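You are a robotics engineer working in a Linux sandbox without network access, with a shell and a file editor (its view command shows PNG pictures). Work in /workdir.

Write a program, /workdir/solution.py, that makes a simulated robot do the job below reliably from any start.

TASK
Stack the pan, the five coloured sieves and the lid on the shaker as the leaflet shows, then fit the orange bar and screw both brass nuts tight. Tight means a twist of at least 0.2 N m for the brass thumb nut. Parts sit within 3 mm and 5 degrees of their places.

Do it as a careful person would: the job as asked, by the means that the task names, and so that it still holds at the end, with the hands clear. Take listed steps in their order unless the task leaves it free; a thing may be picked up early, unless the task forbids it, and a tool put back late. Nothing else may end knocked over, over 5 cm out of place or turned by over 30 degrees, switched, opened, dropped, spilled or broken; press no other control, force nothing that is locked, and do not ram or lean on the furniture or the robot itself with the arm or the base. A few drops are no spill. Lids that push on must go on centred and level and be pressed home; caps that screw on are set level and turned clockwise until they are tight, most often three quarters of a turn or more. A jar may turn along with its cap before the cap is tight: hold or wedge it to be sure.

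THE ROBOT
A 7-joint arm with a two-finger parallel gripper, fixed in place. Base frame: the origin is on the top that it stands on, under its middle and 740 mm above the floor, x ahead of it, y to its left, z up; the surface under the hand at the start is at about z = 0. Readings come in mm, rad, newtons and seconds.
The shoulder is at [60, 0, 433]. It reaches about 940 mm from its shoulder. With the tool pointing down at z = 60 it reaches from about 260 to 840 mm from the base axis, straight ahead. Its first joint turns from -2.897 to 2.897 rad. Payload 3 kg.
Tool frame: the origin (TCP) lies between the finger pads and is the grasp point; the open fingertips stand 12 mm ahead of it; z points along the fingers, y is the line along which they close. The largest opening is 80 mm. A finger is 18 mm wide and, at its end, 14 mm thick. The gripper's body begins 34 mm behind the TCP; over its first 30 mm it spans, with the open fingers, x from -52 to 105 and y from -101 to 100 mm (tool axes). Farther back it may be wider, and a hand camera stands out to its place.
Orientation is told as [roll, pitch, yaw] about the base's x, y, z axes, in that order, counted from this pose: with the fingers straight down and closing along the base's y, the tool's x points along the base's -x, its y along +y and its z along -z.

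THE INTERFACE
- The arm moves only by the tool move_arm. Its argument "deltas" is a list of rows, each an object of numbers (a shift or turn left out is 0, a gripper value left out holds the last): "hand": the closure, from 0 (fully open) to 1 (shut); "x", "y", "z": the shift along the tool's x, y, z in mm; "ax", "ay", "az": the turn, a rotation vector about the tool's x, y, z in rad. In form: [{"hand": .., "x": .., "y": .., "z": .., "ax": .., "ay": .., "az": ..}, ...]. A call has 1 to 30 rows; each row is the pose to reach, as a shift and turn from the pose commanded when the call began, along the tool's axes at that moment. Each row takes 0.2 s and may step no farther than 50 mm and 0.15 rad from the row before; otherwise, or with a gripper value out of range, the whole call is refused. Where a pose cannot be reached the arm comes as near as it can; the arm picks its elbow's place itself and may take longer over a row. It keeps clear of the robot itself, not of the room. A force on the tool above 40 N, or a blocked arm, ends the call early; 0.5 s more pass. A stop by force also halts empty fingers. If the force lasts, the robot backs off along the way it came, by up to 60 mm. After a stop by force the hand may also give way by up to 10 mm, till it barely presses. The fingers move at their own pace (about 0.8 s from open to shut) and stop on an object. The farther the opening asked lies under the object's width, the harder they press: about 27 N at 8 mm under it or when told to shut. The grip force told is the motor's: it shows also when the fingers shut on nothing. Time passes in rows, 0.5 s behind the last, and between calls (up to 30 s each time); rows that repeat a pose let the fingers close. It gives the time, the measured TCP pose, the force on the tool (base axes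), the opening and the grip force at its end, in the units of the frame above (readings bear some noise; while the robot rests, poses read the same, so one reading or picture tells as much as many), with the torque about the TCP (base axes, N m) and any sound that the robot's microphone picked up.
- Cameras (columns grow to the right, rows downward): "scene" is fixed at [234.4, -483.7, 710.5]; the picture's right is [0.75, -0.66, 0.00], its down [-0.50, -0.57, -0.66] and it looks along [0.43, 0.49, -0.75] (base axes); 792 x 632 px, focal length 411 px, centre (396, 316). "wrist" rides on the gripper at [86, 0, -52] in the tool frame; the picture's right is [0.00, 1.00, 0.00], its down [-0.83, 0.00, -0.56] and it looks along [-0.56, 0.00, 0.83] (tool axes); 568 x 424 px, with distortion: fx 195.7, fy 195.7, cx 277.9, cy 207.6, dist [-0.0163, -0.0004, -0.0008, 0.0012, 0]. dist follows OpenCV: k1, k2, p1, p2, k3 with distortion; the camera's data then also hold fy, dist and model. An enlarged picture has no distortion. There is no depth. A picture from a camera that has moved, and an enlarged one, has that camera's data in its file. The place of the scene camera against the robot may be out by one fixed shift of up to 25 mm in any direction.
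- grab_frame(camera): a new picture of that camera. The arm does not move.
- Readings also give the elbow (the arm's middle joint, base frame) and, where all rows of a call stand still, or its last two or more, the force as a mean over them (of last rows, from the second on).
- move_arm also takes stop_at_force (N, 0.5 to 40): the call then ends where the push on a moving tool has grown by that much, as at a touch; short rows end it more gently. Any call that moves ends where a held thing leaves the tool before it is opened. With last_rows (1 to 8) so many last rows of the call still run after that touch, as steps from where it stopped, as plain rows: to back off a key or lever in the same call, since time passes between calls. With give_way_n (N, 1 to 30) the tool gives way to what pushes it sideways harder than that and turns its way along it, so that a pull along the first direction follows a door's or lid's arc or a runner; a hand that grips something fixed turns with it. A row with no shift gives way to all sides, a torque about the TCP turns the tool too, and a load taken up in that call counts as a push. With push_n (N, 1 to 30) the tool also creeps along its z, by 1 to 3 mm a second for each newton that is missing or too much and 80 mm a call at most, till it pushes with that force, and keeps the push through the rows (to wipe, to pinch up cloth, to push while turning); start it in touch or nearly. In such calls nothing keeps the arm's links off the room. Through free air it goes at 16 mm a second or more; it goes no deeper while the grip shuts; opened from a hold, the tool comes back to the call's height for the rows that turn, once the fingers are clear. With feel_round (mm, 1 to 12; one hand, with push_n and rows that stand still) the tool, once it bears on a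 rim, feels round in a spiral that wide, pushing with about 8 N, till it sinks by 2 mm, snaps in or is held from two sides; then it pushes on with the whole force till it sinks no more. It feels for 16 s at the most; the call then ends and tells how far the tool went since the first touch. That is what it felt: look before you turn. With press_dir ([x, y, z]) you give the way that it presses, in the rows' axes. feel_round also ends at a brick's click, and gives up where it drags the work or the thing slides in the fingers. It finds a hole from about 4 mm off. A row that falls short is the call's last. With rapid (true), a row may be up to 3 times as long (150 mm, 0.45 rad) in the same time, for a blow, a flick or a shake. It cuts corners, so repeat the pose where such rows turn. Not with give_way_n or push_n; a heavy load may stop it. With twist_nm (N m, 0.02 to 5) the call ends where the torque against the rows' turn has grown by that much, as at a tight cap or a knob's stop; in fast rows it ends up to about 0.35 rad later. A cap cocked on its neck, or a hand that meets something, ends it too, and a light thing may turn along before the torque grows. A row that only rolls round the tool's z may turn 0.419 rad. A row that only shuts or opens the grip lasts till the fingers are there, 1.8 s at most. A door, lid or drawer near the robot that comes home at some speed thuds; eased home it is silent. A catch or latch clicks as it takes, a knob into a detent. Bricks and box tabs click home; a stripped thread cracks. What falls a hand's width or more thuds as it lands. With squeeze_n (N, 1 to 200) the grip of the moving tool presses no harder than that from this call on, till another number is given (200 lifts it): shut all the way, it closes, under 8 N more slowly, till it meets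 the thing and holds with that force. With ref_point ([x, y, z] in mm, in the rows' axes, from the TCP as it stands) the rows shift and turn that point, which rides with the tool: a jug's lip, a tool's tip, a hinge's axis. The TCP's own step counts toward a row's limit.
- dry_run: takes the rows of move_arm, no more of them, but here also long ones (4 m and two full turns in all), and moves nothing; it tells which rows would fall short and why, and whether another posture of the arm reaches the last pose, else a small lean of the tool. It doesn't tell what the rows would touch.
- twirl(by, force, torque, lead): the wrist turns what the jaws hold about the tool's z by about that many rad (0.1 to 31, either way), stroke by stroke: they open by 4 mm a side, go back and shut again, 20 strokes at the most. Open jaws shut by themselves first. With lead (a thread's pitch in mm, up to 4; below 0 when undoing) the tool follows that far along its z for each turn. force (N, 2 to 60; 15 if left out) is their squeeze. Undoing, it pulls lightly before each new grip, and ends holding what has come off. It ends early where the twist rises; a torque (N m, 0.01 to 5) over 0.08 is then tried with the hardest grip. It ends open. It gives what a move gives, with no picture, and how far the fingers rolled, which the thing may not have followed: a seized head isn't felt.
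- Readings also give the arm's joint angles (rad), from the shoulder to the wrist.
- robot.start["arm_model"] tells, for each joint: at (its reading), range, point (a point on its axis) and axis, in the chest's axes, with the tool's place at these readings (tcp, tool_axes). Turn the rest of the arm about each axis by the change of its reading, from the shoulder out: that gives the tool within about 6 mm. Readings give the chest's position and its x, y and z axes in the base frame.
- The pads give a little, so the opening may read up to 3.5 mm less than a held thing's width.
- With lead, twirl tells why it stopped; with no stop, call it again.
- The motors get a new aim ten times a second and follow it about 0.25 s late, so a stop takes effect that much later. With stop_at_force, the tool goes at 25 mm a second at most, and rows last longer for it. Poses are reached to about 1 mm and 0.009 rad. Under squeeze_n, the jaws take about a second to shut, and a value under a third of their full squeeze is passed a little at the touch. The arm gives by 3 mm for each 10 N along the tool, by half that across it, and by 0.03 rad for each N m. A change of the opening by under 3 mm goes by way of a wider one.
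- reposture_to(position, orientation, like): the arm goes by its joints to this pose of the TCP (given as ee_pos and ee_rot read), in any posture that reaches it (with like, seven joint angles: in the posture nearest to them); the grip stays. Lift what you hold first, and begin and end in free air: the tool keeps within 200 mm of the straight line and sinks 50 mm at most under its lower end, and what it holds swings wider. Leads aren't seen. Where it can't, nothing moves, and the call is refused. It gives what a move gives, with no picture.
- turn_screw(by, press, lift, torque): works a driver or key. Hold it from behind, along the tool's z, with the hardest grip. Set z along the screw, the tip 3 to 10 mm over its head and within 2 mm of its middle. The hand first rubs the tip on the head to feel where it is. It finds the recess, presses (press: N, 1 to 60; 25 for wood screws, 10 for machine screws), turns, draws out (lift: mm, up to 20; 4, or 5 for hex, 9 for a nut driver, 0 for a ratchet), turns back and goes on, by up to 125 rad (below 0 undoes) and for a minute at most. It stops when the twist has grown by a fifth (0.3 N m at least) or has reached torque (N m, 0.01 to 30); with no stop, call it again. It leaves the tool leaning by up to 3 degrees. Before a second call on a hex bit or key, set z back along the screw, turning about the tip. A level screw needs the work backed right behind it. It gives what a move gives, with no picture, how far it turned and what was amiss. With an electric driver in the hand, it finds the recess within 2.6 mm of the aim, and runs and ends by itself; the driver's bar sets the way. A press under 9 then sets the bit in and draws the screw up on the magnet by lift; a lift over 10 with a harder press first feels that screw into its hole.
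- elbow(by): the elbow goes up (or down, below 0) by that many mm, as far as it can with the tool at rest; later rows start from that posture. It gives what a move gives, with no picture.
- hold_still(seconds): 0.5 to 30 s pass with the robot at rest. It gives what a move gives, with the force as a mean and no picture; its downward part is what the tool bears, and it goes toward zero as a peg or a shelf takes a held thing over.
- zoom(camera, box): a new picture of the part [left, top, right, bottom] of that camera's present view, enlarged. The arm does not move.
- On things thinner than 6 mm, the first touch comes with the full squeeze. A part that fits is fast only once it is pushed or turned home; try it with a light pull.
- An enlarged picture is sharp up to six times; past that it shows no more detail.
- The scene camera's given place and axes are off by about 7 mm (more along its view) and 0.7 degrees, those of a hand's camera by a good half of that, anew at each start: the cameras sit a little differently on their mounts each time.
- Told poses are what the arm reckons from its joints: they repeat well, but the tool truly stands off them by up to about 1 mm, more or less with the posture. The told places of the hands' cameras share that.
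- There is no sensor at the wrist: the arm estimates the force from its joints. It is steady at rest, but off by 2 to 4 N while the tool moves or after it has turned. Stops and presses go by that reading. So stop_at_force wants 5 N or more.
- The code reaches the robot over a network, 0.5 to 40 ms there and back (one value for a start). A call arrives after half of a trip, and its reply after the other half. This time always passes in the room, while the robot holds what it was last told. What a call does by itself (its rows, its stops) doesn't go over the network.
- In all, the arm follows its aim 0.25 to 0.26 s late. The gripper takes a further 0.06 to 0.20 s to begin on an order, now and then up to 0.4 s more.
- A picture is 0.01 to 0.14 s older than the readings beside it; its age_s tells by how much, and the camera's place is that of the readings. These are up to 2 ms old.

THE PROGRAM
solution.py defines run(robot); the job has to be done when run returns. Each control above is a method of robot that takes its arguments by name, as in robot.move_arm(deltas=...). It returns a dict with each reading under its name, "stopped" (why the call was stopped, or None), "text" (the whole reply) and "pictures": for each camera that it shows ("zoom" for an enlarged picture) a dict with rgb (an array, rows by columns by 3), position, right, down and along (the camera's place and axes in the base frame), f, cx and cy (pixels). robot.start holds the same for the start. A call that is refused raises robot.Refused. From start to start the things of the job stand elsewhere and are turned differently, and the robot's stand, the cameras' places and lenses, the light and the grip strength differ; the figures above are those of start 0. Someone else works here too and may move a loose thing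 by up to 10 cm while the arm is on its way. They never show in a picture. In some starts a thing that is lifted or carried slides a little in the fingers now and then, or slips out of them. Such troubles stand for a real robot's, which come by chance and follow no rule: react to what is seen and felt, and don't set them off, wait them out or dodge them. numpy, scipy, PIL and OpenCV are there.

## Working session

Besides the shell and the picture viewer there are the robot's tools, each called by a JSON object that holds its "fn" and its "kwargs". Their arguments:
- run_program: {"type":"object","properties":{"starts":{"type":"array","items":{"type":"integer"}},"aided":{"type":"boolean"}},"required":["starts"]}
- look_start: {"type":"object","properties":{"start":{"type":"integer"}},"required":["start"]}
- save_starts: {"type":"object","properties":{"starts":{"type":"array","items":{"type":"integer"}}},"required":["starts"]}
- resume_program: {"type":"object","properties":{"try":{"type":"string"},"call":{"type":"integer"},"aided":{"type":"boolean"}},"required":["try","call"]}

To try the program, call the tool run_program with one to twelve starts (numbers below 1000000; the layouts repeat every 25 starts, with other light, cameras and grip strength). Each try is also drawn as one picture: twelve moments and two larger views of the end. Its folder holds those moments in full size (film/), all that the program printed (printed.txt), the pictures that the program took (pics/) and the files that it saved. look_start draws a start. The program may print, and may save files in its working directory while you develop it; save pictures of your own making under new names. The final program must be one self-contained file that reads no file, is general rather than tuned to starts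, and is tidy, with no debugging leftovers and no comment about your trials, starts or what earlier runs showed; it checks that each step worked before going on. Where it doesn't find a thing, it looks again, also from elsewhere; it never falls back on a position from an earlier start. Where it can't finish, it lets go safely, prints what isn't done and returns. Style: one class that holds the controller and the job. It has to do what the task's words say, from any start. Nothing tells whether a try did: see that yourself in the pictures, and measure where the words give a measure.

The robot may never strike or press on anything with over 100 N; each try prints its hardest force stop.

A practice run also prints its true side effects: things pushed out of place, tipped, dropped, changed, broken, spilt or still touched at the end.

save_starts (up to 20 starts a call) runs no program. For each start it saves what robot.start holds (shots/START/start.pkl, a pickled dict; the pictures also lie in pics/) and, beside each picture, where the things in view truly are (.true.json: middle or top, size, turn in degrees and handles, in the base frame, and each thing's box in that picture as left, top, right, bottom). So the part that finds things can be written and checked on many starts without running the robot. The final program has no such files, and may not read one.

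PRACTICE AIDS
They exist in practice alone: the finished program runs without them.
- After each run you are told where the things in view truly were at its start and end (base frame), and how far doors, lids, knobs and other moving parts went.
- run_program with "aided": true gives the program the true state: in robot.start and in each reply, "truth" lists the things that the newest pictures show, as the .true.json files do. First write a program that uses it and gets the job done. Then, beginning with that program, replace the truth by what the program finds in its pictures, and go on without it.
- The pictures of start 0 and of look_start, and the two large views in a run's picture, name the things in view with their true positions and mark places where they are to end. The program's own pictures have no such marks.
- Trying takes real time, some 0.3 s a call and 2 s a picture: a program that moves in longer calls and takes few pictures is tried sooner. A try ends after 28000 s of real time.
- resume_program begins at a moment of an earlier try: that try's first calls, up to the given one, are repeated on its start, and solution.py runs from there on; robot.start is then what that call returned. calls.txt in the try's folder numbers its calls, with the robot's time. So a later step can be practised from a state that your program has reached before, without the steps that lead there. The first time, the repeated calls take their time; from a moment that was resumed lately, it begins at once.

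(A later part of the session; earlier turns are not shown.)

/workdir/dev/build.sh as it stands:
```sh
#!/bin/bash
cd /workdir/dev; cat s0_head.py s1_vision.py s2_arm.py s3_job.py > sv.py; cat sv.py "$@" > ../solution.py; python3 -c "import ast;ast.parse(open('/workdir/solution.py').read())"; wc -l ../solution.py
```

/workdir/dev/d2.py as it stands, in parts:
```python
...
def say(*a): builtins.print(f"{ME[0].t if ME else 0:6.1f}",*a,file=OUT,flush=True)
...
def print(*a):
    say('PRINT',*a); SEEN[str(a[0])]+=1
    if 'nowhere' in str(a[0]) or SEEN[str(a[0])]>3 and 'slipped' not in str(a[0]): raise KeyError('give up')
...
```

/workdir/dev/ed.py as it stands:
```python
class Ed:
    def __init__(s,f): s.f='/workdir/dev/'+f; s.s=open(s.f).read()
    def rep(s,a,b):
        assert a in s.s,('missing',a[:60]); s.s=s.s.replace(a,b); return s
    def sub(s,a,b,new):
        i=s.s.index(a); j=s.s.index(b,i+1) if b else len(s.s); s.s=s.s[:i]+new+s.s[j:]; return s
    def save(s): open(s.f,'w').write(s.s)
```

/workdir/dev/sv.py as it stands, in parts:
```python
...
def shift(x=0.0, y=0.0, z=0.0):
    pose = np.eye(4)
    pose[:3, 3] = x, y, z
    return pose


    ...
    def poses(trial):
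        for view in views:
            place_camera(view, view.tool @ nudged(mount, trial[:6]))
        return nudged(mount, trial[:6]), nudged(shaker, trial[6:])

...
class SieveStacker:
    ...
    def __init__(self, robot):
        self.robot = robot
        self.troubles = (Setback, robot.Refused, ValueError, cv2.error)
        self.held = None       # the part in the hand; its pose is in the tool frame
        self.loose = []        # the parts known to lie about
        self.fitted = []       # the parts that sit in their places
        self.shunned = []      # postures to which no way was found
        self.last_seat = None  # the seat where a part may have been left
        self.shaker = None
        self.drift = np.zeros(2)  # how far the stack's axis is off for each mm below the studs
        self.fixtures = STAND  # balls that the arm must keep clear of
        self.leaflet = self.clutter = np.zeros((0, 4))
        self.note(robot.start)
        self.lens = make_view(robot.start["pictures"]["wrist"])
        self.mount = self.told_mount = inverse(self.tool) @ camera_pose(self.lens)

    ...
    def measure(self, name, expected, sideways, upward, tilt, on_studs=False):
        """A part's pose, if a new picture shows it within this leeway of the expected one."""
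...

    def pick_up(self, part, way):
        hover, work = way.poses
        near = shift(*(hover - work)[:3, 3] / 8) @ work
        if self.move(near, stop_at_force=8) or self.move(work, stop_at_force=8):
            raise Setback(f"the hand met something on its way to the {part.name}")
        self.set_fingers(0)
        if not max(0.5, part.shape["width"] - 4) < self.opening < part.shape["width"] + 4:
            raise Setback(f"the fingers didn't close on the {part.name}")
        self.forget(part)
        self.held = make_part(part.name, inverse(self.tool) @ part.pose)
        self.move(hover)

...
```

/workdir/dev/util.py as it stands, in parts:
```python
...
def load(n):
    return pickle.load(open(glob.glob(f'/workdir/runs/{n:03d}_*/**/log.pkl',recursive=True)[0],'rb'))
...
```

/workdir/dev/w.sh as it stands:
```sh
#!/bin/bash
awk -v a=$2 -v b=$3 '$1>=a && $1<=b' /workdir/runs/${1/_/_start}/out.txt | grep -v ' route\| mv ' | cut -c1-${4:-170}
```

```bash
cd /workdir/dev; cat s1_vision.py
```

```text
# ------------------------------------------------------------------------------------ pictures


def gradients(rgb):
    """An image with its colour slopes and their noise level."""
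    rgb = rgb.astype(np.float32)
    smooth = cv2.GaussianBlur(rgb, (0, 0), 1.1)
    gx, gy = (cv2.Sobel(smooth, -1, *order, scale=1 / 8) for order in ((1, 0), (0, 1)))
    grain = np.percentile(np.sqrt((gx ** 2 + gy ** 2).sum(-1)), 35)
    return dict(rgb=rgb, slopes=(gx, gy), grain=max(0.25, grain))


def make_view(picture):
    """A picture with its camera."""
    axes = np.array([picture["right"], picture["down"], picture["along"]], float)
    return SimpleNamespace(
        **gradients(picture["rgb"]), eye=np.array(picture["position"], float),
        axes=Rotation.from_matrix(axes).as_matrix(), f=picture["f"],
        centre=np.array([picture["cx"], picture["cy"]]) - 0.5, hand=None)


def camera_pose(view):
    pose = shift(*view.eye)
    pose[:3, :3] = view.axes.T
    return pose


def place_camera(view, pose):
    view.eye, view.axes = pose[:3, 3], pose[:3, :3].T


def project(view, points):
    local = (points - view.eye) @ view.axes.T
    return view.f * local[..., :2] / np.maximum(local[..., 2:], 1e-3) + view.centre


def pixels_per_mm(view, points):
    return view.f / np.maximum((points - view.eye) @ view.axes[2], 1.0)


def read(image, pixels, outside=0.0):
    """The image's values at a 2-D array of pixel places."""
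    return cv2.remap(image, pixels.astype(np.float32), None, cv2.INTER_LINEAR,
                     borderValue=(outside,) * 4)


def in_sight(view, points):
    """Which points lie within the picture and not behind the gripper."""
    pixels = project(view, points)
    seen = ((pixels > 2) & (pixels < np.array(view.rgb.shape[1::-1]) - 3)).all(-1)
    if view.hand is not None:
        to_tool = inverse(view.tool)
        eye = apply(to_tool, view.eye)
        rays = apply(to_tool, points) - eye + 1e-9
        for low, high in view.hand:
            a, b = (low - eye) / rays, (high - eye) / rays
            enter, leave = np.minimum(a, b).max(-1), np.maximum(a, b).min(-1)
            seen &= (enter > leave) | (enter > 1) | (leave < 0)
    return seen


def unhidden(shape, pose, view, points):
    """Which points, given in a shape's frame, show in the view."""
    rays = unit(apply(inverse(pose), view.eye) - points)
    x, y, z = (points[:, None] + rays[:, None] * np.arange(0.7, 90, 1.1)[:, None]).T
    radius, inside = np.hypot(x, y), np.zeros(x.shape, bool)
    for inner, outer, bottom, top in shape.get("tubes", ()):
        inside |= (radius >= inner) & (radius < outer) & (z > bottom) & (z < top)
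    for half_x, half_y, top in shape.get("boxes", ()):
        inside |= (abs(x) < half_x) & (abs(y) < half_y) & (z > 0) & (z < top)
    return ~inside.any(0) & in_sight(view, apply(pose, points))


def edges_of(shape, eye):
    """Points on a shape's edges and their tangents, in its frame."""
    edges, around = [], np.cross([0, 0, 1], ring(1, 0, 60))
    circles = shape["circles"] + shape.get("holes", [])
    for x, radius, z in circles if eye[2] > 0 else shape.get("underside", circles):
        edges.append((ring(radius, z, 60, x), around))
    for half_x, half_y, z in shape.get("frames", ()):
        edges.append((lattice(span(half_x - 3, 6), [-half_y, half_y], z), [1, 0, 0]))
        edges.append((lattice([-half_x, half_x], span(half_y - 3, 4), z), [0, 1, 0]))
    for x, radius, bottom, top in shape.get("posts", ()):
        graze = np.arccos(radius / max(radius, np.hypot(eye[0] - x, eye[1])))
        for angle in np.arctan2(eye[1], eye[0] - x) + np.array([-graze, graze]):
            edges.append((lattice(x + radius * np.cos(angle), radius * np.sin(angle),
                                  np.linspace(bottom, top, 10)), [0, 0, 1]))
    return (np.concatenate([points for points, _ in edges]),
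            np.concatenate([np.broadcast_to(way, points.shape) for points, way in edges]))


def outline(shape, pose, view):
    """A shape's visible edge points (in its frame) and the edges' normals in the picture."""
    points, tangents = edges_of(shape, apply(inverse(pose), view.eye))
    seen = unhidden(shape, pose, view, points)
    points, tangents = points[seen], tangents[seen]
    pixels = project(view, apply(pose, points))
    normals = unit(project(view, apply(pose, points + 0.1 * tangents)) - pixels)[:, ::-1] * [1, -1]
    cells = np.rint(2 * pixels / pixels_per_mm(view, pose[:3, 3]))
    apart = np.sort(np.unique(cells, axis=0, return_index=True)[1])
    return points[apart], normals[apart]


def doubled(directions):
    """Directions in a plane with their angles doubled, so that opposite ones become the same."""
    x, y = directions[:, 0], directions[:, 1]
    return np.c_[x * x - y * y, 2 * x * y]


def edge_field(slopes, grain, blur):
    """Each pixel's edge direction as a double-angle vector, nearly one long on a clear edge."""
    gx, gy = slopes
    field = np.dstack([(gx * gx - gy * gy).sum(-1), 2 * (gx * gy).sum(-1)])
    field = cv2.GaussianBlur(field, (0, 0), blur)
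    power = np.linalg.norm(field, axis=-1)
    around = cv2.GaussianBlur(power, (0, 0), 2 + 2 * blur)
    return field / (0.7 * power + 0.5 * around + float(2.5 * grain) ** 2)[..., None]


def best_match(shape, view, pose, freedom):
    """Searches round a pose, from coarse to fine, for the one whose outline lies best on edges.

    freedom: how far each of the pose's six numbers may be off.
    """
    points, normals = outline(shape, pose, view)
    if len(points) < 20:
        return pose
    thinning = len(points) // 160 + 1
    points, wanted = points[::thinning], doubled(normals[::thinning])
    levers = np.r_[1, 1, 1, np.sqrt((points ** 2).sum(1).mean() - (points ** 2).mean(0))]
    scale, chance = pixels_per_mm(view, pose[:3, 3]), np.random.default_rng(0)
    steps = chance.uniform(-1, 1, (1500, 6)) * freedom
    for coarseness in np.geomspace(max(1.2, (levers * freedom).max() / 4), 0.4, 6):
        turns = Rotation.from_rotvec(steps[:, 3:]).as_matrix()
        pixels = project(view, apply(pose, points @ turns.transpose(0, 2, 1) + steps[:, None, :3]))
        left, top = (max(0, int(pixels[..., i].min()) - 8) for i in (0, 1))
        right, bottom = (int(pixels[..., i].max()) + 8 for i in (0, 1))
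        field = edge_field([s[top:bottom, left:right] for s in view.slopes], view.grain,
                           np.clip(0.5 * coarseness * scale, 0.5, 10))
        scores = (read(field, pixels - (left, top)) * wanted).sum((1, 2))
        best = steps[np.argsort(-scores)[:25]]
        jitter = chance.normal(size=(600, 6)) * np.minimum(freedom, coarseness / levers) / 2
        steps = np.r_[best, np.repeat(best, 24, 0) + jitter].clip(np.negative(freedom), freedom)
    return nudged(pose, steps[0])


def edge_marks(shape, pose, view, reach):
    """The picture's edges that lie within reach (mm) of the outline's points."""
    points, normals = outline(shape, pose, view)
    if not len(points):
        return None
    world = apply(pose, points)
    pixels, scale = project(view, world), pixels_per_mm(view, world)
    taps = np.linspace(-1, 1, 31)
    offsets = np.maximum(reach * scale, 2.0)[:, None] * taps
    gx, gy = (read(s, pixels[:, None] + offsets[..., None] * normals[:, None])
              for s in view.slopes)
    nx, ny = normals.T[..., None, None]
    across = np.linalg.norm(gx * nx + gy * ny, axis=-1)
    along = np.linalg.norm(gx * ny - gy * nx, axis=-1)
    peak = (across > 2.5 * view.grain) & (across > 2 * along)
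    peak[:, 1:-1] &= (across[:, 1:-1] >= across[:, :-2]) & (across[:, 1:-1] > across[:, 2:])
    peak[:, [0, -1]] = False
    best = (peak * np.sqrt(across) * np.exp(-1.5 * taps ** 2)).argmax(1)
    found = peak.any(1)
    pixels += offsets[np.arange(len(points)), best, None] * normals
    return SimpleNamespace(view=view, points=points[found], normals=normals[found],
                           pixels=pixels[found], sought=len(points),
                           noise=np.hypot(0.6, 0.12 * scale[found]))


def misfit(marks, pose):
    """How far each edge mark lies off the outline, in units of its noise."""
    offsets = project(marks.view, apply(pose, marks.points)) - marks.pixels
    return (offsets * marks.normals).sum(1) / marks.noise


def solve(errors, step, freedom, rounds=5):
    """Adjusts step to make errors(step) small, giving little heed to those that stay large.

    freedom: how far each of step's numbers is likely to be from zero.
    """
    freedom = np.asarray(freedom, float)
    for _ in range(rounds):
        now = errors(step)
        slopes = np.array([errors(step + 1e-3 * row) - now for row in np.diag(freedom)]) * 1e3
        weighted = slopes / (1 + (now / max(1, 2 * np.median(abs(now)))) ** 2)
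        step = step - freedom * np.linalg.solve(weighted @ slopes.T + 9 * np.eye(len(step)),
                                                weighted @ now + 9 * step / freedom)
    return step


def locate(shape, view, expected, freedom, curved=False):
    """A shape's pose near the expected one, and the share of its outline that lies on edges.

    curved: an outline that is nearly straight counts for nothing, as it would fit any line.
    """
    pose = best_match(shape, view, expected, freedom)
    step = step_between(expected, pose)
    for reach in (1.3, 0.9, 0.8):
        marks = edge_marks(shape, pose, view, reach)
        if marks is None or len(marks.points) < 20:
            return pose, 0.0
        step = solve(lambda trial, m=marks: misfit(m, nudged(expected, trial)), step, freedom)
        pose = nudged(expected, step)
    normals = marks.normals[abs(misfit(marks, pose)) < 2]
    if curved and np.linalg.norm(doubled(normals).sum(0)) > 0.8 * len(normals):
        return pose, 0.0
    return pose, len(normals) / max(50, marks.sought)


def flatten(view, plane, half_x, half_y, step):
    """The picture laid out on a plane: the grid's points, their colours and which are seen."""
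    x, y = np.meshgrid(span(half_x, step), span(half_y, step))
    points = apply(plane, np.dstack([x, y, 0 * x]))
    return points, read(view.rgb, project(view, points)), in_sight(view, points)


def peaks(score, spacing, count, least):
    """Rows and columns of the highest local maxima."""
    tops = (score >= cv2.dilate(score, np.ones((spacing, spacing)))) & (score > least)
    return sorted(zip(*np.nonzero(tops)), key=lambda place: -score[place])[:count]


def turned_grid(half, step, yaw):
    """The coordinates of a square grid's points along axes that are turned by yaw."""
    x, y = np.meshgrid(*[np.arange(-(half // step), half // step + 1) * step] * 2)
    return x * np.cos(yaw) + y * np.sin(yaw), y * np.cos(yaw) - x * np.sin(yaw)


def zone_mean(image, zone):
    return cv2.filter2D(image.astype(np.float32), -1, (zone / zone.sum()).astype(np.float32))


def shaker_guesses(view, around, half, step):
    """Poses where the picture shows a bright ring on a dark mat within a bright border."""
    points, rgb, seen = flatten(view, shift(*around[:2], SEAT_Z + 3), half, half, step)
    light = np.log(rgb.mean(-1) + 20)
    radius = np.hypot(*turned_grid(110, step, 0))
    inner = zone_mean(light, radius < 32)
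    hoop = zone_mean(light, abs(radius - 38.5) < 3) - inner
    yaws = np.arange(18) * np.pi / 18
    scores = []
    for yaw in yaws:
        a, b = turned_grid(110, step, yaw)
        beyond = np.maximum(abs(a) - 87, abs(b) - 45)
        mat = (beyond < -3) & (radius > 45)
        dark = np.max([inner, zone_mean(light, mat & (a > 0)), zone_mean(light, mat & (a < 0))], 0)
        border = np.minimum(*(zone_mean(light, (abs(beyond - 4) < 4) & (side * b > 0))
                              for side in (-1, 1)))
        scores.append(border - dark)
    score = np.sqrt(np.max(scores, 0).clip(0) * hoop.clip(0))
    score *= zone_mean(seen, radius < 60) > 0.9
    return [shift(*points[i, j, :2]) @ turn(z=yaws[np.argmax([s[i, j] for s in scores])])
            for i, j in peaks(score, 25, 4, 0.08)]


def find_shaker(views, around, half):
    """The shaker's pose as the best of these views shows it, or None."""
    found = [(0.55, None)]
    for view in views:
        for pose in shaker_guesses(view, around, half, 3):
            pose, quality = locate(SHAPES["shaker"], view, pose, (10, 10, 10, 0.02, 0.02, 0.13))
            found.append((quality, levelled(pose, 0)))
    return max(found, key=lambda entry: entry[0])[1]


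def calibrate(views, mount, shaker):
    """The wrist camera's pose in the tool frame and the shaker's pose that best fit the views."""
    shape, marks = SHAPES["shaker"], []
    for view in views:
        pose, quality = locate(shape, view, shaker, (18, 18, 12, 0.02, 0.02, 0.05))
        if quality > 0.5:
            marks.append(edge_marks(shape, pose, view, 0.8))
    if len(marks) < 3:
        return None

    def poses(trial):
        for view in views:
            place_camera(view, view.tool @ nudged(mount, trial[:6]))
        return nudged(mount, trial[:6]), nudged(shaker, trial[6:])

    def errors(trial):
        pose = poses(trial)[1]
        return np.concatenate([misfit(m, pose) for m in marks])

    step = np.zeros(12)
    for _ in range(3):
        step = solve(errors, step, (4, 4, 4, 0.01, 0.01, 0.01, 10, 10, 0.2, 0.002, 0.002, 0.1))
        marks = [edge_marks(shape, poses(step)[1], m.view, 0.8) for m in marks]
    return poses(step)


def stitched(tiles):
    """One view made of enlarged pictures that were all taken from the same pose."""
    f = tiles[0].f
    corners = np.concatenate([(np.array([(1, 1), np.array(t.rgb.shape[1::-1]) - 2]) - t.centre)
                              * f / t.f for t in tiles])
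    centre, (width, height) = -corners.min(0), np.ptp(corners, axis=0).astype(int)
    rays = (np.dstack(np.meshgrid(np.arange(width), np.arange(height))) - centre) / f
    rgb = np.full((height, width, 3), np.nan, np.float32)
    for tile in tiles:
        rgb = np.where(np.isnan(rgb), read(tile.rgb, rays * tile.f + tile.centre, np.nan), rgb)
    return SimpleNamespace(**{**vars(tiles[0]), **gradients(np.nan_to_num(rgb)), "centre": centre})


def part_guesses(shape, view, area, count=10):
    """Upright poses on the table where the picture has edges like those of a shape's top face.

    area: a pose on the table with the half length and half width to search round it.
    """
    plane, half_x, half_y = area
    step = 1.0 if max(shape["half"]) < 20 else 2.0
    grid, rgb, _ = flatten(view, plane @ shift(z=shape["face"]), half_x, half_y, step)
    field = edge_field(gradients(rgb)["slopes"], view.grain, 0.8)
    points, tangents = edges_of(shape, np.array([0, 0, 1000]))
    top, reach = abs(points[:, 2] - shape["face"]) < 2, int(np.hypot(*shape["half"]) / step) + 1
    yaws = np.arange(0, np.pi, 0.07) if "frames" in shape else [0.0]
    score, which = np.zeros(grid.shape[:2], np.float32), np.zeros(grid.shape[:2])
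    for yaw in yaws:
        columns, rows, _ = np.rint(apply(turn(z=yaw), points[top]) / step).astype(int).T + reach
        kernel = np.zeros((2 * reach + 1, 2 * reach + 1, 2), np.float32)
        np.add.at(kernel, (rows, columns), -doubled(apply(turn(z=yaw), tangents[top])) / top.sum())
        match = sum(cv2.filter2D(field[..., i], -1, kernel[..., i]) for i in (0, 1))
        score, which = np.maximum(score, match), np.where(match > score, yaw, which)
    return [shift(*grid[place][:2], plane[2, 3]) @ turn(z=yaw_of(plane) + which[place])
            for place in peaks(score, 9, count, 0.22)]


def shade(hue, saturation, brightness):
    """A colour as a point in a space where distance tells unlikeness."""
    angle = np.radians(hue)
    return np.array([saturation * np.cos(angle), saturation * np.sin(angle),
                     0.2 * np.log(brightness + 0.01)])


def shades_along(circles, shape, pose, view):
    """The colour of each of a shape's circles that shows in the view."""
    shades = []
    for x, radius, z in circles:
        points = ring(radius, z, 60, x)
        points = apply(pose, points[unhidden(shape, pose, view, points)])
        if len(points):
            rgb = np.median(read(view.rgb, project(view, points)[None]), 1, keepdims=True)
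            shades.append(shade(*cv2.cvtColor(rgb / STEEL_BRIGHTNESS, cv2.COLOR_RGB2HSV)[0, 0]))
    return np.array(shades)


def identify(form, pose, view, names):
    """The named part that a thing of this form is most like in colour; None if it is like none."""
    shape = SHAPES[form]
    paint = shades_along(shape["paint"], shape, pose, view)
    steel = shades_along(shape.get("steel", ()), shape, pose, view)
    if not len(paint):
        return None
    chroma = max(paint[:, :2], key=np.linalg.norm)  # glare pales a colour
    seen = np.r_[chroma, paint[:, 2].mean() - (steel[:, 2].mean() if len(steel) else 0)]
    doubt, name = min((np.linalg.norm(seen - shade(*COLOURS[name])), name)
                      for name in names if form_of(name) == form)
    return make_part(name, pose, doubt) if doubt < 0.35 else None


def find_parts(view, area, names):
    """Those of the named parts that stand upright on the bench within an area."""
    found = []
    for form in sorted(set(map(form_of, names))):
        shape = SHAPES[form]
        for guess in part_guesses(shape, view, area):
            pose, quality = locate(shape, view, guess, leeway(shape, 4, 1.5, 0.01))
            part = identify(form, pose, view, names) if quality > LEAST_QUALITY else None
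            if part:
                found.append(make_part(part.name, levelled(pose, 0), part.doubt + 1 - quality))
    return found


def ways_to_lie(part):
    """The poses over the origin, each with its rest, in which a part may lie after a fall."""
    shape, level = part.shape, footing(part)[2, 3]
    if part.name == "nut":
        lies = [(shift(), UPRIGHT), (shift(), UPSIDE_DOWN)]
        lies += [(spin, ON_ITS_SIDE) for spin in same_looks(shape)[::2]]
    else:
        level = level - 12 if level > SEAT_Z + 12 else 0
        lies = [(shift(z=z), UPRIGHT) for z in (0, 12, 24, 36)]
        for slope in (turn(*axis) for axis in np.r_[ring(0.25, 0, 8), ring(0.55, 0, 12)]):
            lies.append((shift(z=np.hypot(*slope[2, :2] * shape["half"])) @ slope, UPRIGHT))
    surface = shift(z=level) @ turn(z=yaw_of(footing(part)))
    return [(surface @ base @ rest, rest) for base, rest in lies]


def scrutinize(part, view):
    """How a part lies that shows about where expected: it may have tumbled or rest on things."""
    def tried(pose, rest, sideways, upward, tilt):
        yaw = leeway(part.shape, sideways, upward, tilt)[5] if abs(rest[2, 2]) > 0.5 else 0.3
        freedom = np.array([(sideways, sideways, upward), (tilt, tilt, yaw)]) @ abs(rest[:3, :3])
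        pose, quality = locate(part.shape, view, pose, freedom.ravel(), is_round(part.shape))
        return make_part(part.name, pose, 1 - quality, rest)

    best = tried(part.pose, part.rest, 6, 3, 0.05)
    if best.doubt > 0.2:
        is_nut, others = part.name == "nut", []
        face = [0, 0, 9 if is_nut else part.shape["face"]]
        ray = apply(part.pose, face) - view.eye
        for pose, rest in ways_to_lie(part):
            point = apply(pose, face) - view.eye
            others.append(tried(shift(*ray * point[2] / ray[2] - point) @ pose, rest,
                                *((8, 1.5, 0.02) if is_nut else (12, 7, 0.18))))
        best = min([best] + [other for other in others if other.doubt < best.doubt - 0.06],
                   key=lambda each: each.doubt)
    base = footing(best)
    if base[2, 3] < 3 and tilt_of(base) < 0.06:
        best.pose = levelled(base, 0) @ best.rest
    return best


def bench_map(view, area):
    """A grid on the bench, which of its points are seen bare and which are seen covered."""
    grid, rgb, seen = flatten(view, *area, MAP_STEP)
    light = np.log(cv2.GaussianBlur(rgb, (0, 0), 0.7) + 10)
    chroma = light[..., :2] - light[..., 1:]
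    near = seen & (np.linalg.norm(grid - area[0][:3, 3], axis=-1) < 280)
    likeness = (chroma @ [1, 1j]) / complex(*np.median(chroma[near], 0))
    bare = ((abs(np.angle(likeness)) < 0.3) & (abs(likeness) > 0.45) & (abs(likeness) < 1.7)
            & (light.mean(-1) > np.median(light[near]) - 0.75))
    bare = cv2.morphologyEx(bare.astype(np.uint8), cv2.MORPH_CLOSE, np.ones((3, 3))) > 0
    return grid, seen & bare, seen & ~bare


def leaflet_balls(grid, bare, covered, grid_yaw):
    """The leaning leaflet as balls, found by its long straight foot; none if it isn't seen."""
    half = LEAFLET_WIDTH / 2
    best, foot = 0.55, None
    for yaw in np.r_[span(0.3, 0.03), np.pi + span(0.3, 0.03)]:
        a, b = turned_grid(half + 60, MAP_STEP, yaw)
        behind = abs(b - 15) < 15
        score = (zone_mean(covered, behind & (abs(a) < half))
                 * zone_mean(bare, (abs(b + 10) < 10) & (abs(a) < half))
                 * (2 + zone_mean(bare, behind & (abs(abs(a) - half - 25) < 20))) / 3)
        if score.max() > best:
            best = score.max()
            foot = shift(*grid.reshape(-1, 3)[score.argmax()]) @ turn(z=grid_yaw + yaw)
    if foot is None:
        return np.zeros((0, 4))
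    sheet = lattice(span(half, 21), 0, np.linspace(0, LEAFLET_HEIGHT, 14))
    return balls_at(apply(foot @ turn(x=-LEAFLET_LEAN), sheet), 6)


def clutter_balls(grid, covered, eye, known):
    """Low heaps of balls where the bench is covered by something other than the known balls."""
    depth = cv2.distanceTransform(covered.astype(np.uint8), cv2.DIST_L2, 3)[::3, ::3] * MAP_STEP
    fringe = (depth > 0) & (depth < 50)
    points = grid[::3, ::3][fringe]
    points[:, 2] = np.minimum(10 + 1.5 * depth[fringe], 55)
    stretch = eye[2] / (eye[2] - known[:, 2])
    shadows = eye[:2] + (known[:, :2] - eye[:2]) * stretch[:, None]
    return balls_at(points[(cdist(points[:, :2], shadows) > 20 + known[:, 3] * stretch).all(1)], 5)
```

```bash
cd /workdir/dev; cat s2_arm.py
```

```text
# ------------------------------------------------------------------------------------- the arm

SHOULDER = np.array([60.0, 0.0, 433.0])
# Each link's offset along x, its offset along z and the sine of its twist.
LINKS = [(0, 0, 0), (0, 0, -1), (0, 316, 1), (82.5, 0, 1), (-82.5, 384, -1), (0, 0, 1),
         (88, 207, 1)]
JOINT_SIGNS = np.array([1, 1, 1, -1, 1, -1, 1])
JOINT_ZEROS = np.array([0, 0, 0, 0, 0, np.pi, np.pi])
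JOINT_LOW = np.array([-2.78, -1.65, -2.78, 0.62, -2.78, -0.50, -3.55])
JOINT_HIGH = np.array([2.78, 1.65, 2.78, 2.99, 2.78, 3.05, 1.98])

# The arm's bulk: (link, low corner, high corner, rounding of the edges along z).
ARM_BLOCKS = [
    (6, (-22, -102, -100), (22, 102, -34), 8),     # gripper body
    (6, (-52, -17, -92), (-20, 17, -38), 0),       # its plug
    (6, (70, -13, -76), (105, 13, -36), 0),        # camera
    (6, (20, -6, -104), (75, 6, -56), 0),          # its bracket
    (6, (-44, -44, -290), (44, 44, -100), 44),     # flange
    (6, (-32, -90, -145), (32, 0, -100), 8),
    (6, (-8, 0, -128), (8, 104, -100), 0),
    (5, (-53, -55, -130), (53, 55, 61), 53),       # wrist
    (5, (0, -55, -49), (64, 74, 56), 0),
    (4, (-48, 39, -170), (48, 131, 6), 30),        # forearm
    (4, (-62, -62, -330), (62, 82, -150), 62),
    (3, (-64, -64, -120), (64, 64, 120), 64),      # elbow
]
# The robot's own plate, column and post, as balls (x, y, z, radius).
STAND = np.concatenate([
    lattice([-190, 135], np.arange(-140, 231, 10), 95, 7),
    lattice(np.arange(-190, 136, 10), [-140, 230], 95, 7),
    lattice(60, 0, np.arange(130, 420, 30), 75),
    lattice(-145, 185, np.arange(120, 900, 40), 40)])


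def finger_blocks(opening):
    """The fingers' bulk, listed like the arm's."""
    blocks = []
    for thickness, back, front in ((15, -6, 12), (24, -34, -6)):
        near, far = opening / 2, opening / 2 + thickness
        blocks += [(6, (-10, near, back), (10, far, front), 0),
                   (6, (-10, -far, back), (10, -near, front), 0)]
    return blocks


def link_pose(index, angle):
    along_x, along_z, sin_twist = LINKS[index]
    cos_twist, cos, sin = 1 - abs(sin_twist), np.cos(angle), np.sin(angle)
    pose = np.zeros(np.shape(angle) + (4, 4))
    pose[..., 0, 0], pose[..., 0, 1] = cos, -sin
    pose[..., 1, 0], pose[..., 1, 1] = sin * cos_twist, cos * cos_twist
    pose[..., 2, 0], pose[..., 2, 1] = sin * sin_twist, cos * sin_twist
    pose[..., 2] = 0, -sin_twist, cos_twist, 0
    pose[..., 3] = along_x, -along_z * sin_twist, along_z * cos_twist, 1
    return pose


def link_poses(joints):
    """The poses of the seven links (the last is the tool's), for one posture or many."""
    angles = JOINT_SIGNS * joints + JOINT_ZEROS
    poses = [shift(*SHOULDER)]
    for index in range(7):
        poses.append(poses[-1] @ link_pose(index, angles[..., index]))
    return np.array(poses[1:])


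def within_range(joints):
    return bool(((joints > JOINT_LOW) & (joints < JOINT_HIGH)).all())


def postures(tool, swing):
    """The elbow-up postures that reach a tool pose with the wrist swung so far round the tool."""
    shoulder = apply(inverse(tool), SHOULDER)
    t7 = swing - np.arctan2(-shoulder[1], -shoulder[0])
    wrist = tool @ inverse(link_pose(6, t7))
    x, y, z = apply(inverse(wrist), SHOULDER)
    upper, crank, fore = LINKS[2][1], LINKS[3][0], LINKS[4][1]
    a, b = np.hypot(upper, crank), np.hypot(fore, crank)
    cos_elbow = (a * a + b * b - x * x - y * y - z * z) / (2 * a * b)
    if abs(cos_elbow) > 1:
        return []
    t4 = np.arccos(cos_elbow) - np.pi - np.arctan(crank / upper) - np.arctan(crank / fore)
    sin_wrist = (crank * np.sin(t4) - upper * np.cos(t4) - fore) / np.hypot(x, y)
    if abs(sin_wrist) > 1:
        return []
    found, middle = [], (JOINT_LOW + JOINT_HIGH) / 2
    for bend in (np.arcsin(sin_wrist), np.pi - np.arcsin(sin_wrist)):
        t6 = bend - np.arctan2(y, x)
        t5 = np.arctan2(z, x * np.cos(t6) - y * np.sin(t6))
        arm = wrist @ inverse(link_pose(3, t4) @ link_pose(4, t5) @ link_pose(5, t6))
        for side in (1, -1):
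            angles = [np.arctan2(side * arm[1, 2], side * arm[0, 2]), side * tilt_of(arm),
                      np.arctan2(side * arm[2, 1], -side * arm[2, 0]), t4, t5, t6, t7]
            joints = (angles - JOINT_ZEROS) * JOINT_SIGNS
            joints = (joints - middle + np.pi) % (2 * np.pi) - np.pi + middle
            if within_range(joints) and max(abs(joints[[2, 4]])) < 1.4:
                found.append(joints)
    return found


def follow(joints, goal):
    """The postures that the arm passes when its tool goes straight to the goal."""
    start = link_poses(joints)[6]
    step, passed = step_between(start, goal), []
    count = int(np.linalg.norm(step[:3]) / 15 + np.linalg.norm(step[3:]) / 0.1) + 1
    for share in np.r_[np.arange(1, count + 1) / count, 1]:
        links, aim = link_poses(joints), nudged(start, share * step)
        axes, places = links[:, :3, 2], links[:, :3, 3] / 1000
        jacobian = np.c_[np.cross(axes, places[6] - places), axes].T * JOINT_SIGNS
        error = step_between(links[6], aim).reshape(2, 3) @ links[6, :3, :3].T / [[1000], [1]]
        joints = joints + np.linalg.pinv(jacobian) @ error.ravel()
        passed.append(joints)
    return passed


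def awkwardness(places, room):
    """How hard it is to get at things that lie at these places with so much room round them."""
    reach = np.linalg.norm(places[..., :2] - SHOULDER[:2], axis=-1)
    return abs(reach - 520) / 30 + np.maximum(70 - room, 0) / 4


def make_body(opening, load=None):
    """The fingers' and the arm's blocks as arrays; load is the part in the hand."""
    blocks = [(*block, np.eye(4)) for block in finger_blocks(opening) + ARM_BLOCKS]
    if load is not None:
        (x, y), height = load.shape["half"], load.shape["height"]
        blocks.append((6, (-x, -y, 0), (x, y, height), y * is_round(load.shape), load.pose))
    links, low, high, rounding, poses = map(np.array, zip(*blocks))
    return SimpleNamespace(links=links, half=(high - low) / 2, rounding=rounding[:, None],
                           poses=poses @ [shift(*middle) for middle in (low + high) / 2])


def clearances(body, joints, balls, floor):
    """Each block's distance from the nearest ball (x, y, z, radius) or from the floor."""
    poses = link_poses(joints)[body.links] @ body.poses
    local = poses[:, :3, :3].transpose(0, 2, 1) @ (balls[:, :3].T - poses[:, :3, 3:])
    x, y, z = (abs(local) - body.half[..., None]).transpose(1, 0, 2)

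    def past_corner(a, b):
        return np.sqrt(a.clip(0) ** 2 + b.clip(0) ** 2) + np.maximum(a, b).clip(None, 0)

    gaps = past_corner(past_corner(x + body.rounding, y + body.rounding) - body.rounding, z)
    lowest = poses[:, 2, 3] - (abs(poses[:, 2, :3]) * body.half).sum(1)
    return np.minimum((gaps - balls[:, 3]).min(1), lowest - floor)
```

```bash
cd /workdir/dev; ./w.sh 046_342 175 215 210; echo; ./w.sh 046_345 250 330 210 | head -30; echo; grep -c slide_clear ../runs/046_start3*/out.txt; grep -c "plan set_down" ../runs/046_start3*/out.txt
```

```text
 183.6   exam 39 approach red q0.98 True (-182.5,67.0,0.0|z 0.000,0.000,1.0|x 0) d [ 0.1 -0.3  0. ]
 188.4 PRINT Setback: the fingers didn't close on the red
 190.6 FIT red
 196.0  survey 21.2s bar(-162.6,-105.7,0.0) lid(192.6,64.2,0.0) red(-173.1,125.1,0.0) black(-338.7,115.1,0.0) nut(303.9,70.9,0.0) nut(85.2,-112.9,0.0) leaflet [ -2. 315. 132.] clutter 861
 196.0  plan plan_grasp 0.2s ('5.9', '(-141.0,143.6,77.0|z -0.000,0.000,-1.0|x -60)', '(-141.0,143.6,27.0|z -0.000,0.000,-1.0|x -60)', '[-0.03  0.56  0.    2.48 -0.    0.1  -1.34]')
 208.3   exam 46 approach red q0.98 True (-173.3,125.1,0.0|z 0.000,0.000,1.0|x 0) d [-0.3  0.   0. ]
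 213.8  plan plan_delivery 0.3s ('3.5', '(-0.1,-161.9,189.4|z 0.000,0.000,-1.0|x -180)', '(-0.1,-36.9,159.4|z 0.000,0.000,-1.0|x -180)', '[-0.72  0.25 -0.06  2.5   0.04  0.39 -0.03]')

 250.4   meas 50 deliver black q0.91 (0.3,0.4,156.0|z 0.000,-0.001,1.0|x -60) d [-0.2  0.4  0. ]
 252.2 FIT lid
 252.2  plan plan_grasp 0.7s ('16.2', '(192.1,78.3,75.2|z -0.144,-0.039,-1.0|x -165)', '(192.1,78.3,25.2|z -0.144,-0.039,-1.0|x -165)', '[-0.45  1.08  0.01  1.28  0.    0.93  0.08]')
 259.2   exam 51 approach lid q0.97 True (192.2,78.6,0.0|z 0.000,0.000,1.0|x 0) d [0.2 0.3 0. ]
 264.0 PRINT Setback: the fingers didn't close on the lid
 266.3 FIT lid
 278.7  survey 41.1s lid(166.3,-3.4,0.0) bar(-28.6,106.2,0.0) nut(122.4,-136.4,0.0) nut(132.2,-206.7,0.0) leaflet [-114.  290.  132.] clutter 970
 278.7  plan plan_grasp 1.2s ('31.4', '(166.3,-3.4,76.1|z -0.296,0.000,-1.0|x -0)', '(166.3,-3.4,26.1|z -0.296,0.000,-1.0|x -0)', '[-0.39  1.03 -0.21  1.39  0.3   1.05 -3.07]')
 291.5   exam 64 approach lid q0.92 True (166.9,-3.4,0.0|z 0.000,0.000,1.0|x -0) d [ 0.6 -0.   0. ]
 297.5  plan plan_delivery 0.4s ('8.3', '(-0.2,-125.2,235.6|z -0.254,0.150,-1.0|x -30)', '(-0.2,-0.2,205.6|z -0.254,0.150,-1.0|x -30)', '[-0.86  0.22  0.11  2.32  0.18  0.87 -2.72]')
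 301.4   meas 65 measure_held/deliver lid q0.83 (-0.3,-125.8,211.0|z 0.010,0.006,1.0|x -30) d [-0.2 -0.3  0.2]
 303.4   meas 66 measure_held/lower_onto/deliver lid q0.85 (-0.7,1.3,209.2|z 0.021,0.002,1.0|x -30) d [-0.4 -0.1 -0.2]
 308.9   meas 67 measure_held/lower_onto/deliver lid q0.84 (-0.1,0.6,180.4|z 0.004,-0.003,1.0|x -30) d [0.1 0.2 0.1]
 311.6   meas 68 deliver lid q0.79 (0.1,0.1,179.8|z 0.012,-0.010,1.0|x -30) d [ 0.   0.1 -0.2]
 313.6 FIT bar
 313.6  plan plan_grasp 0.5s None
 313.6  plan plan_touch 0.4s ('7.5', '(-28.6,106.2,74.0|z 0.000,-0.000,-1.0|x 109)', '(-28.6,106.2,24.0|z 0.000,-0.000,-1.0|x 109)', '[-0.02  0.66 -0.16  2.24  0.38  0.26  1.52]')
 326.2   exam 69 approach bar q0.98 True (-28.4,106.5,0.0|z 0.000,0.000,1.0|x 15) d [0.3 0.3 0. ]
 326.2  plan plan_grasp 0.8s ('28.4', '(-100.9,110.6,64.5|z 0.000,0.000,-1.0|x -165)', '(-100.9,110.6,14.5|z 0.000,0.000,-1.0|x -165)', '[-0.15  0.61 -0.    2.43  0.    0.1   0.39]')

../runs/046_start337/out.txt:2
../runs/046_start338/out.txt:0
../runs/046_start339/out.txt:0
../runs/046_start340/out.txt:0
../runs/046_start341/out.txt:0
../runs/046_start342/out.txt:0
../runs/046_start343/out.txt:0
../runs/046_start344/out.txt:2
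../runs/046_start345/out.txt:2
../runs/046_start346/out.txt:0
../runs/046_start347/out.txt:0
../runs/046_start348/out.txt:0
../runs/046_start337/out.txt:2
../runs/046_start338/out.txt:0
../runs/046_start339/out.txt:1
../runs/046_start340/out.txt:0
../runs/046_start341/out.txt:0
../runs/046_start342/out.txt:1
../runs/046_start343/out.txt:0
../runs/046_start344/out.txt:0
../runs/046_start345/out.txt:2
../runs/046_start346/out.txt:1
../runs/046_start347/out.txt:0
../runs/046_start348/out.txt:1
```

```bash
cd /workdir; ls shots | tr '\n' ' '; ls shots/3 shots/3/pics; python3 - <<'E'
import json,glob
f=sorted(glob.glob('/workdir/shots/3/pics/*.true.json'))[0]
d=json.load(open(f)); print(str(d)[:1500])
E
```

```text
0 1 10 11 12 13 14 15 16 17 18 19 2 20 21 22 23 24 25 26 27 28 29 3 30 31 32 33 34 35 36 37 38 39 4 5 6 7 8 9 shots/3:
pics
start.pkl

shots/3/pics:
000_scene.json
000_scene.png
000_scene.true.json
000_wrist.json
000_wrist.png
000_wrist.true.json
{'time_s': 0.0, 'things': [{'name': 'sieve pan', 'centre': [817.0, -204.0, 15.0], 'size': [78.0, 78.0, 30.0], 'yaw': -125.0, 'tilt': 0, 'foot_top_z': [0.0, 30.0], 'box': [223, 329, 253, 353]}, {'name': 'blue sieve', 'centre': [206.0, 18.0, 15.0], 'size': [78.0, 78.0, 30.0], 'yaw': -104.0, 'tilt': 0, 'foot_top_z': [0.0, 30.0], 'box': [432, 367, 461, 396]}, {'name': 'green sieve', 'centre': [495.0, -363.0, 15.0], 'size': [78.0, 78.0, 30.0], 'yaw': 135.0, 'tilt': 0, 'foot_top_z': [0.0, 30.0], 'box': [331, 292, 354, 311]}, {'name': 'yellow sieve', 'centre': [424.0, 77.0, 15.0], 'size': [78.0, 78.0, 30.0], 'yaw': -109.0, 'tilt': 0, 'foot_top_z': [0.0, 30.0], 'box': [353, 393, 384, 426]}, {'name': 'red sieve', 'centre': [352.0, -38.0, 15.0], 'size': [78.0, 78.0, 30.0], 'yaw': -62.0, 'tilt': 0, 'foot_top_z': [0.0, 30.0], 'box':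 [378, 357, 405, 384]}, {'name': 'black sieve', 'centre': [341.0, -210.0, 15.0], 'size': [78.0, 78.0, 30.0], 'yaw': 51.0, 'tilt': 0, 'foot_top_z': [0.0, 30.0], 'box': [377, 317, 401, 339]}, {'name': 'sieve lid', 'centre': [658.0, -324.0, 14.0], 'size': [78.0, 78.0, 27.0], 'yaw': 128.0, 'tilt': 0, 'foot_top_z': [0.0, 27.0], 'box': [284, 306, 307, 322]}, {'name': 'clamp bar', 'centre': [545.0, -68.0, 6.0], 'size': [180.0, 24.0, 12.0], 'yaw': 0.0, 'tilt': 0, 'foot_top_z': [0.0, 12.0], 'box': [292, 363, 356, 378]}, {'name': 'brass thumb nut', 'centre': [602.0, -385.0, 7.0], 'size': [27.0, 27.0, 14.0], 'yaw': 96.0, 'tilt': 0, 'foot_top_z': [0.0, 14.0], 'box': [310,
```

```bash
cd /workdir/dev; cp s3_job.py s3_v046.py; python3 - <<'E'
from ed import Ed
e=Ed('s3_job.py')
e.rep("""    def pick_up(self, part, way):
""",'''    def has_hold(self, part):
        """Whether the shut fingers are on a part as planned. For a nut, their opening tells all."""
        if self.opening < 0.5 or abs(self.opening - part.shape["width"]) > 4:
            return False
        return part.name == "nut" or self.measure(part.name, part.pose, 12, 12, 0.3) is not None

    def pick_up(self, part, way):
''')
e.rep("""        if not max(0.5, part.shape["width"] - 4) < self.opening < part.shape["width"] + 4:
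""","""        if not self.has_hold(part):
            self.shunned.append(way.joints)
""")
e.rep("# postures to which no way was found","# postures that were tried in vain")
e.save()
E
cat > e18.py <<'E'
# harness: the part is not where the program thinks when the fingers shut
class Mess(Dev):
    done=set()
    def pick_up(s,part,way):
        if part.name in('bar','blue') and part.name not in s.done:
            s.done.add(part.name)
            if part.name=='bar': part.pose=part.pose@shift(35)
            else: part.pose=shift(*(way.poses[1][:2,3]-part.pose[:2,3])*2)@part.pose
            say('PRINT TEST moved',part.name)
        return super().pick_up(part,way)
Dev=Mess
E
./build.sh d2.py e18.py; awk 'length>100' sv.py
```

```text
1689 ../solution.py
```

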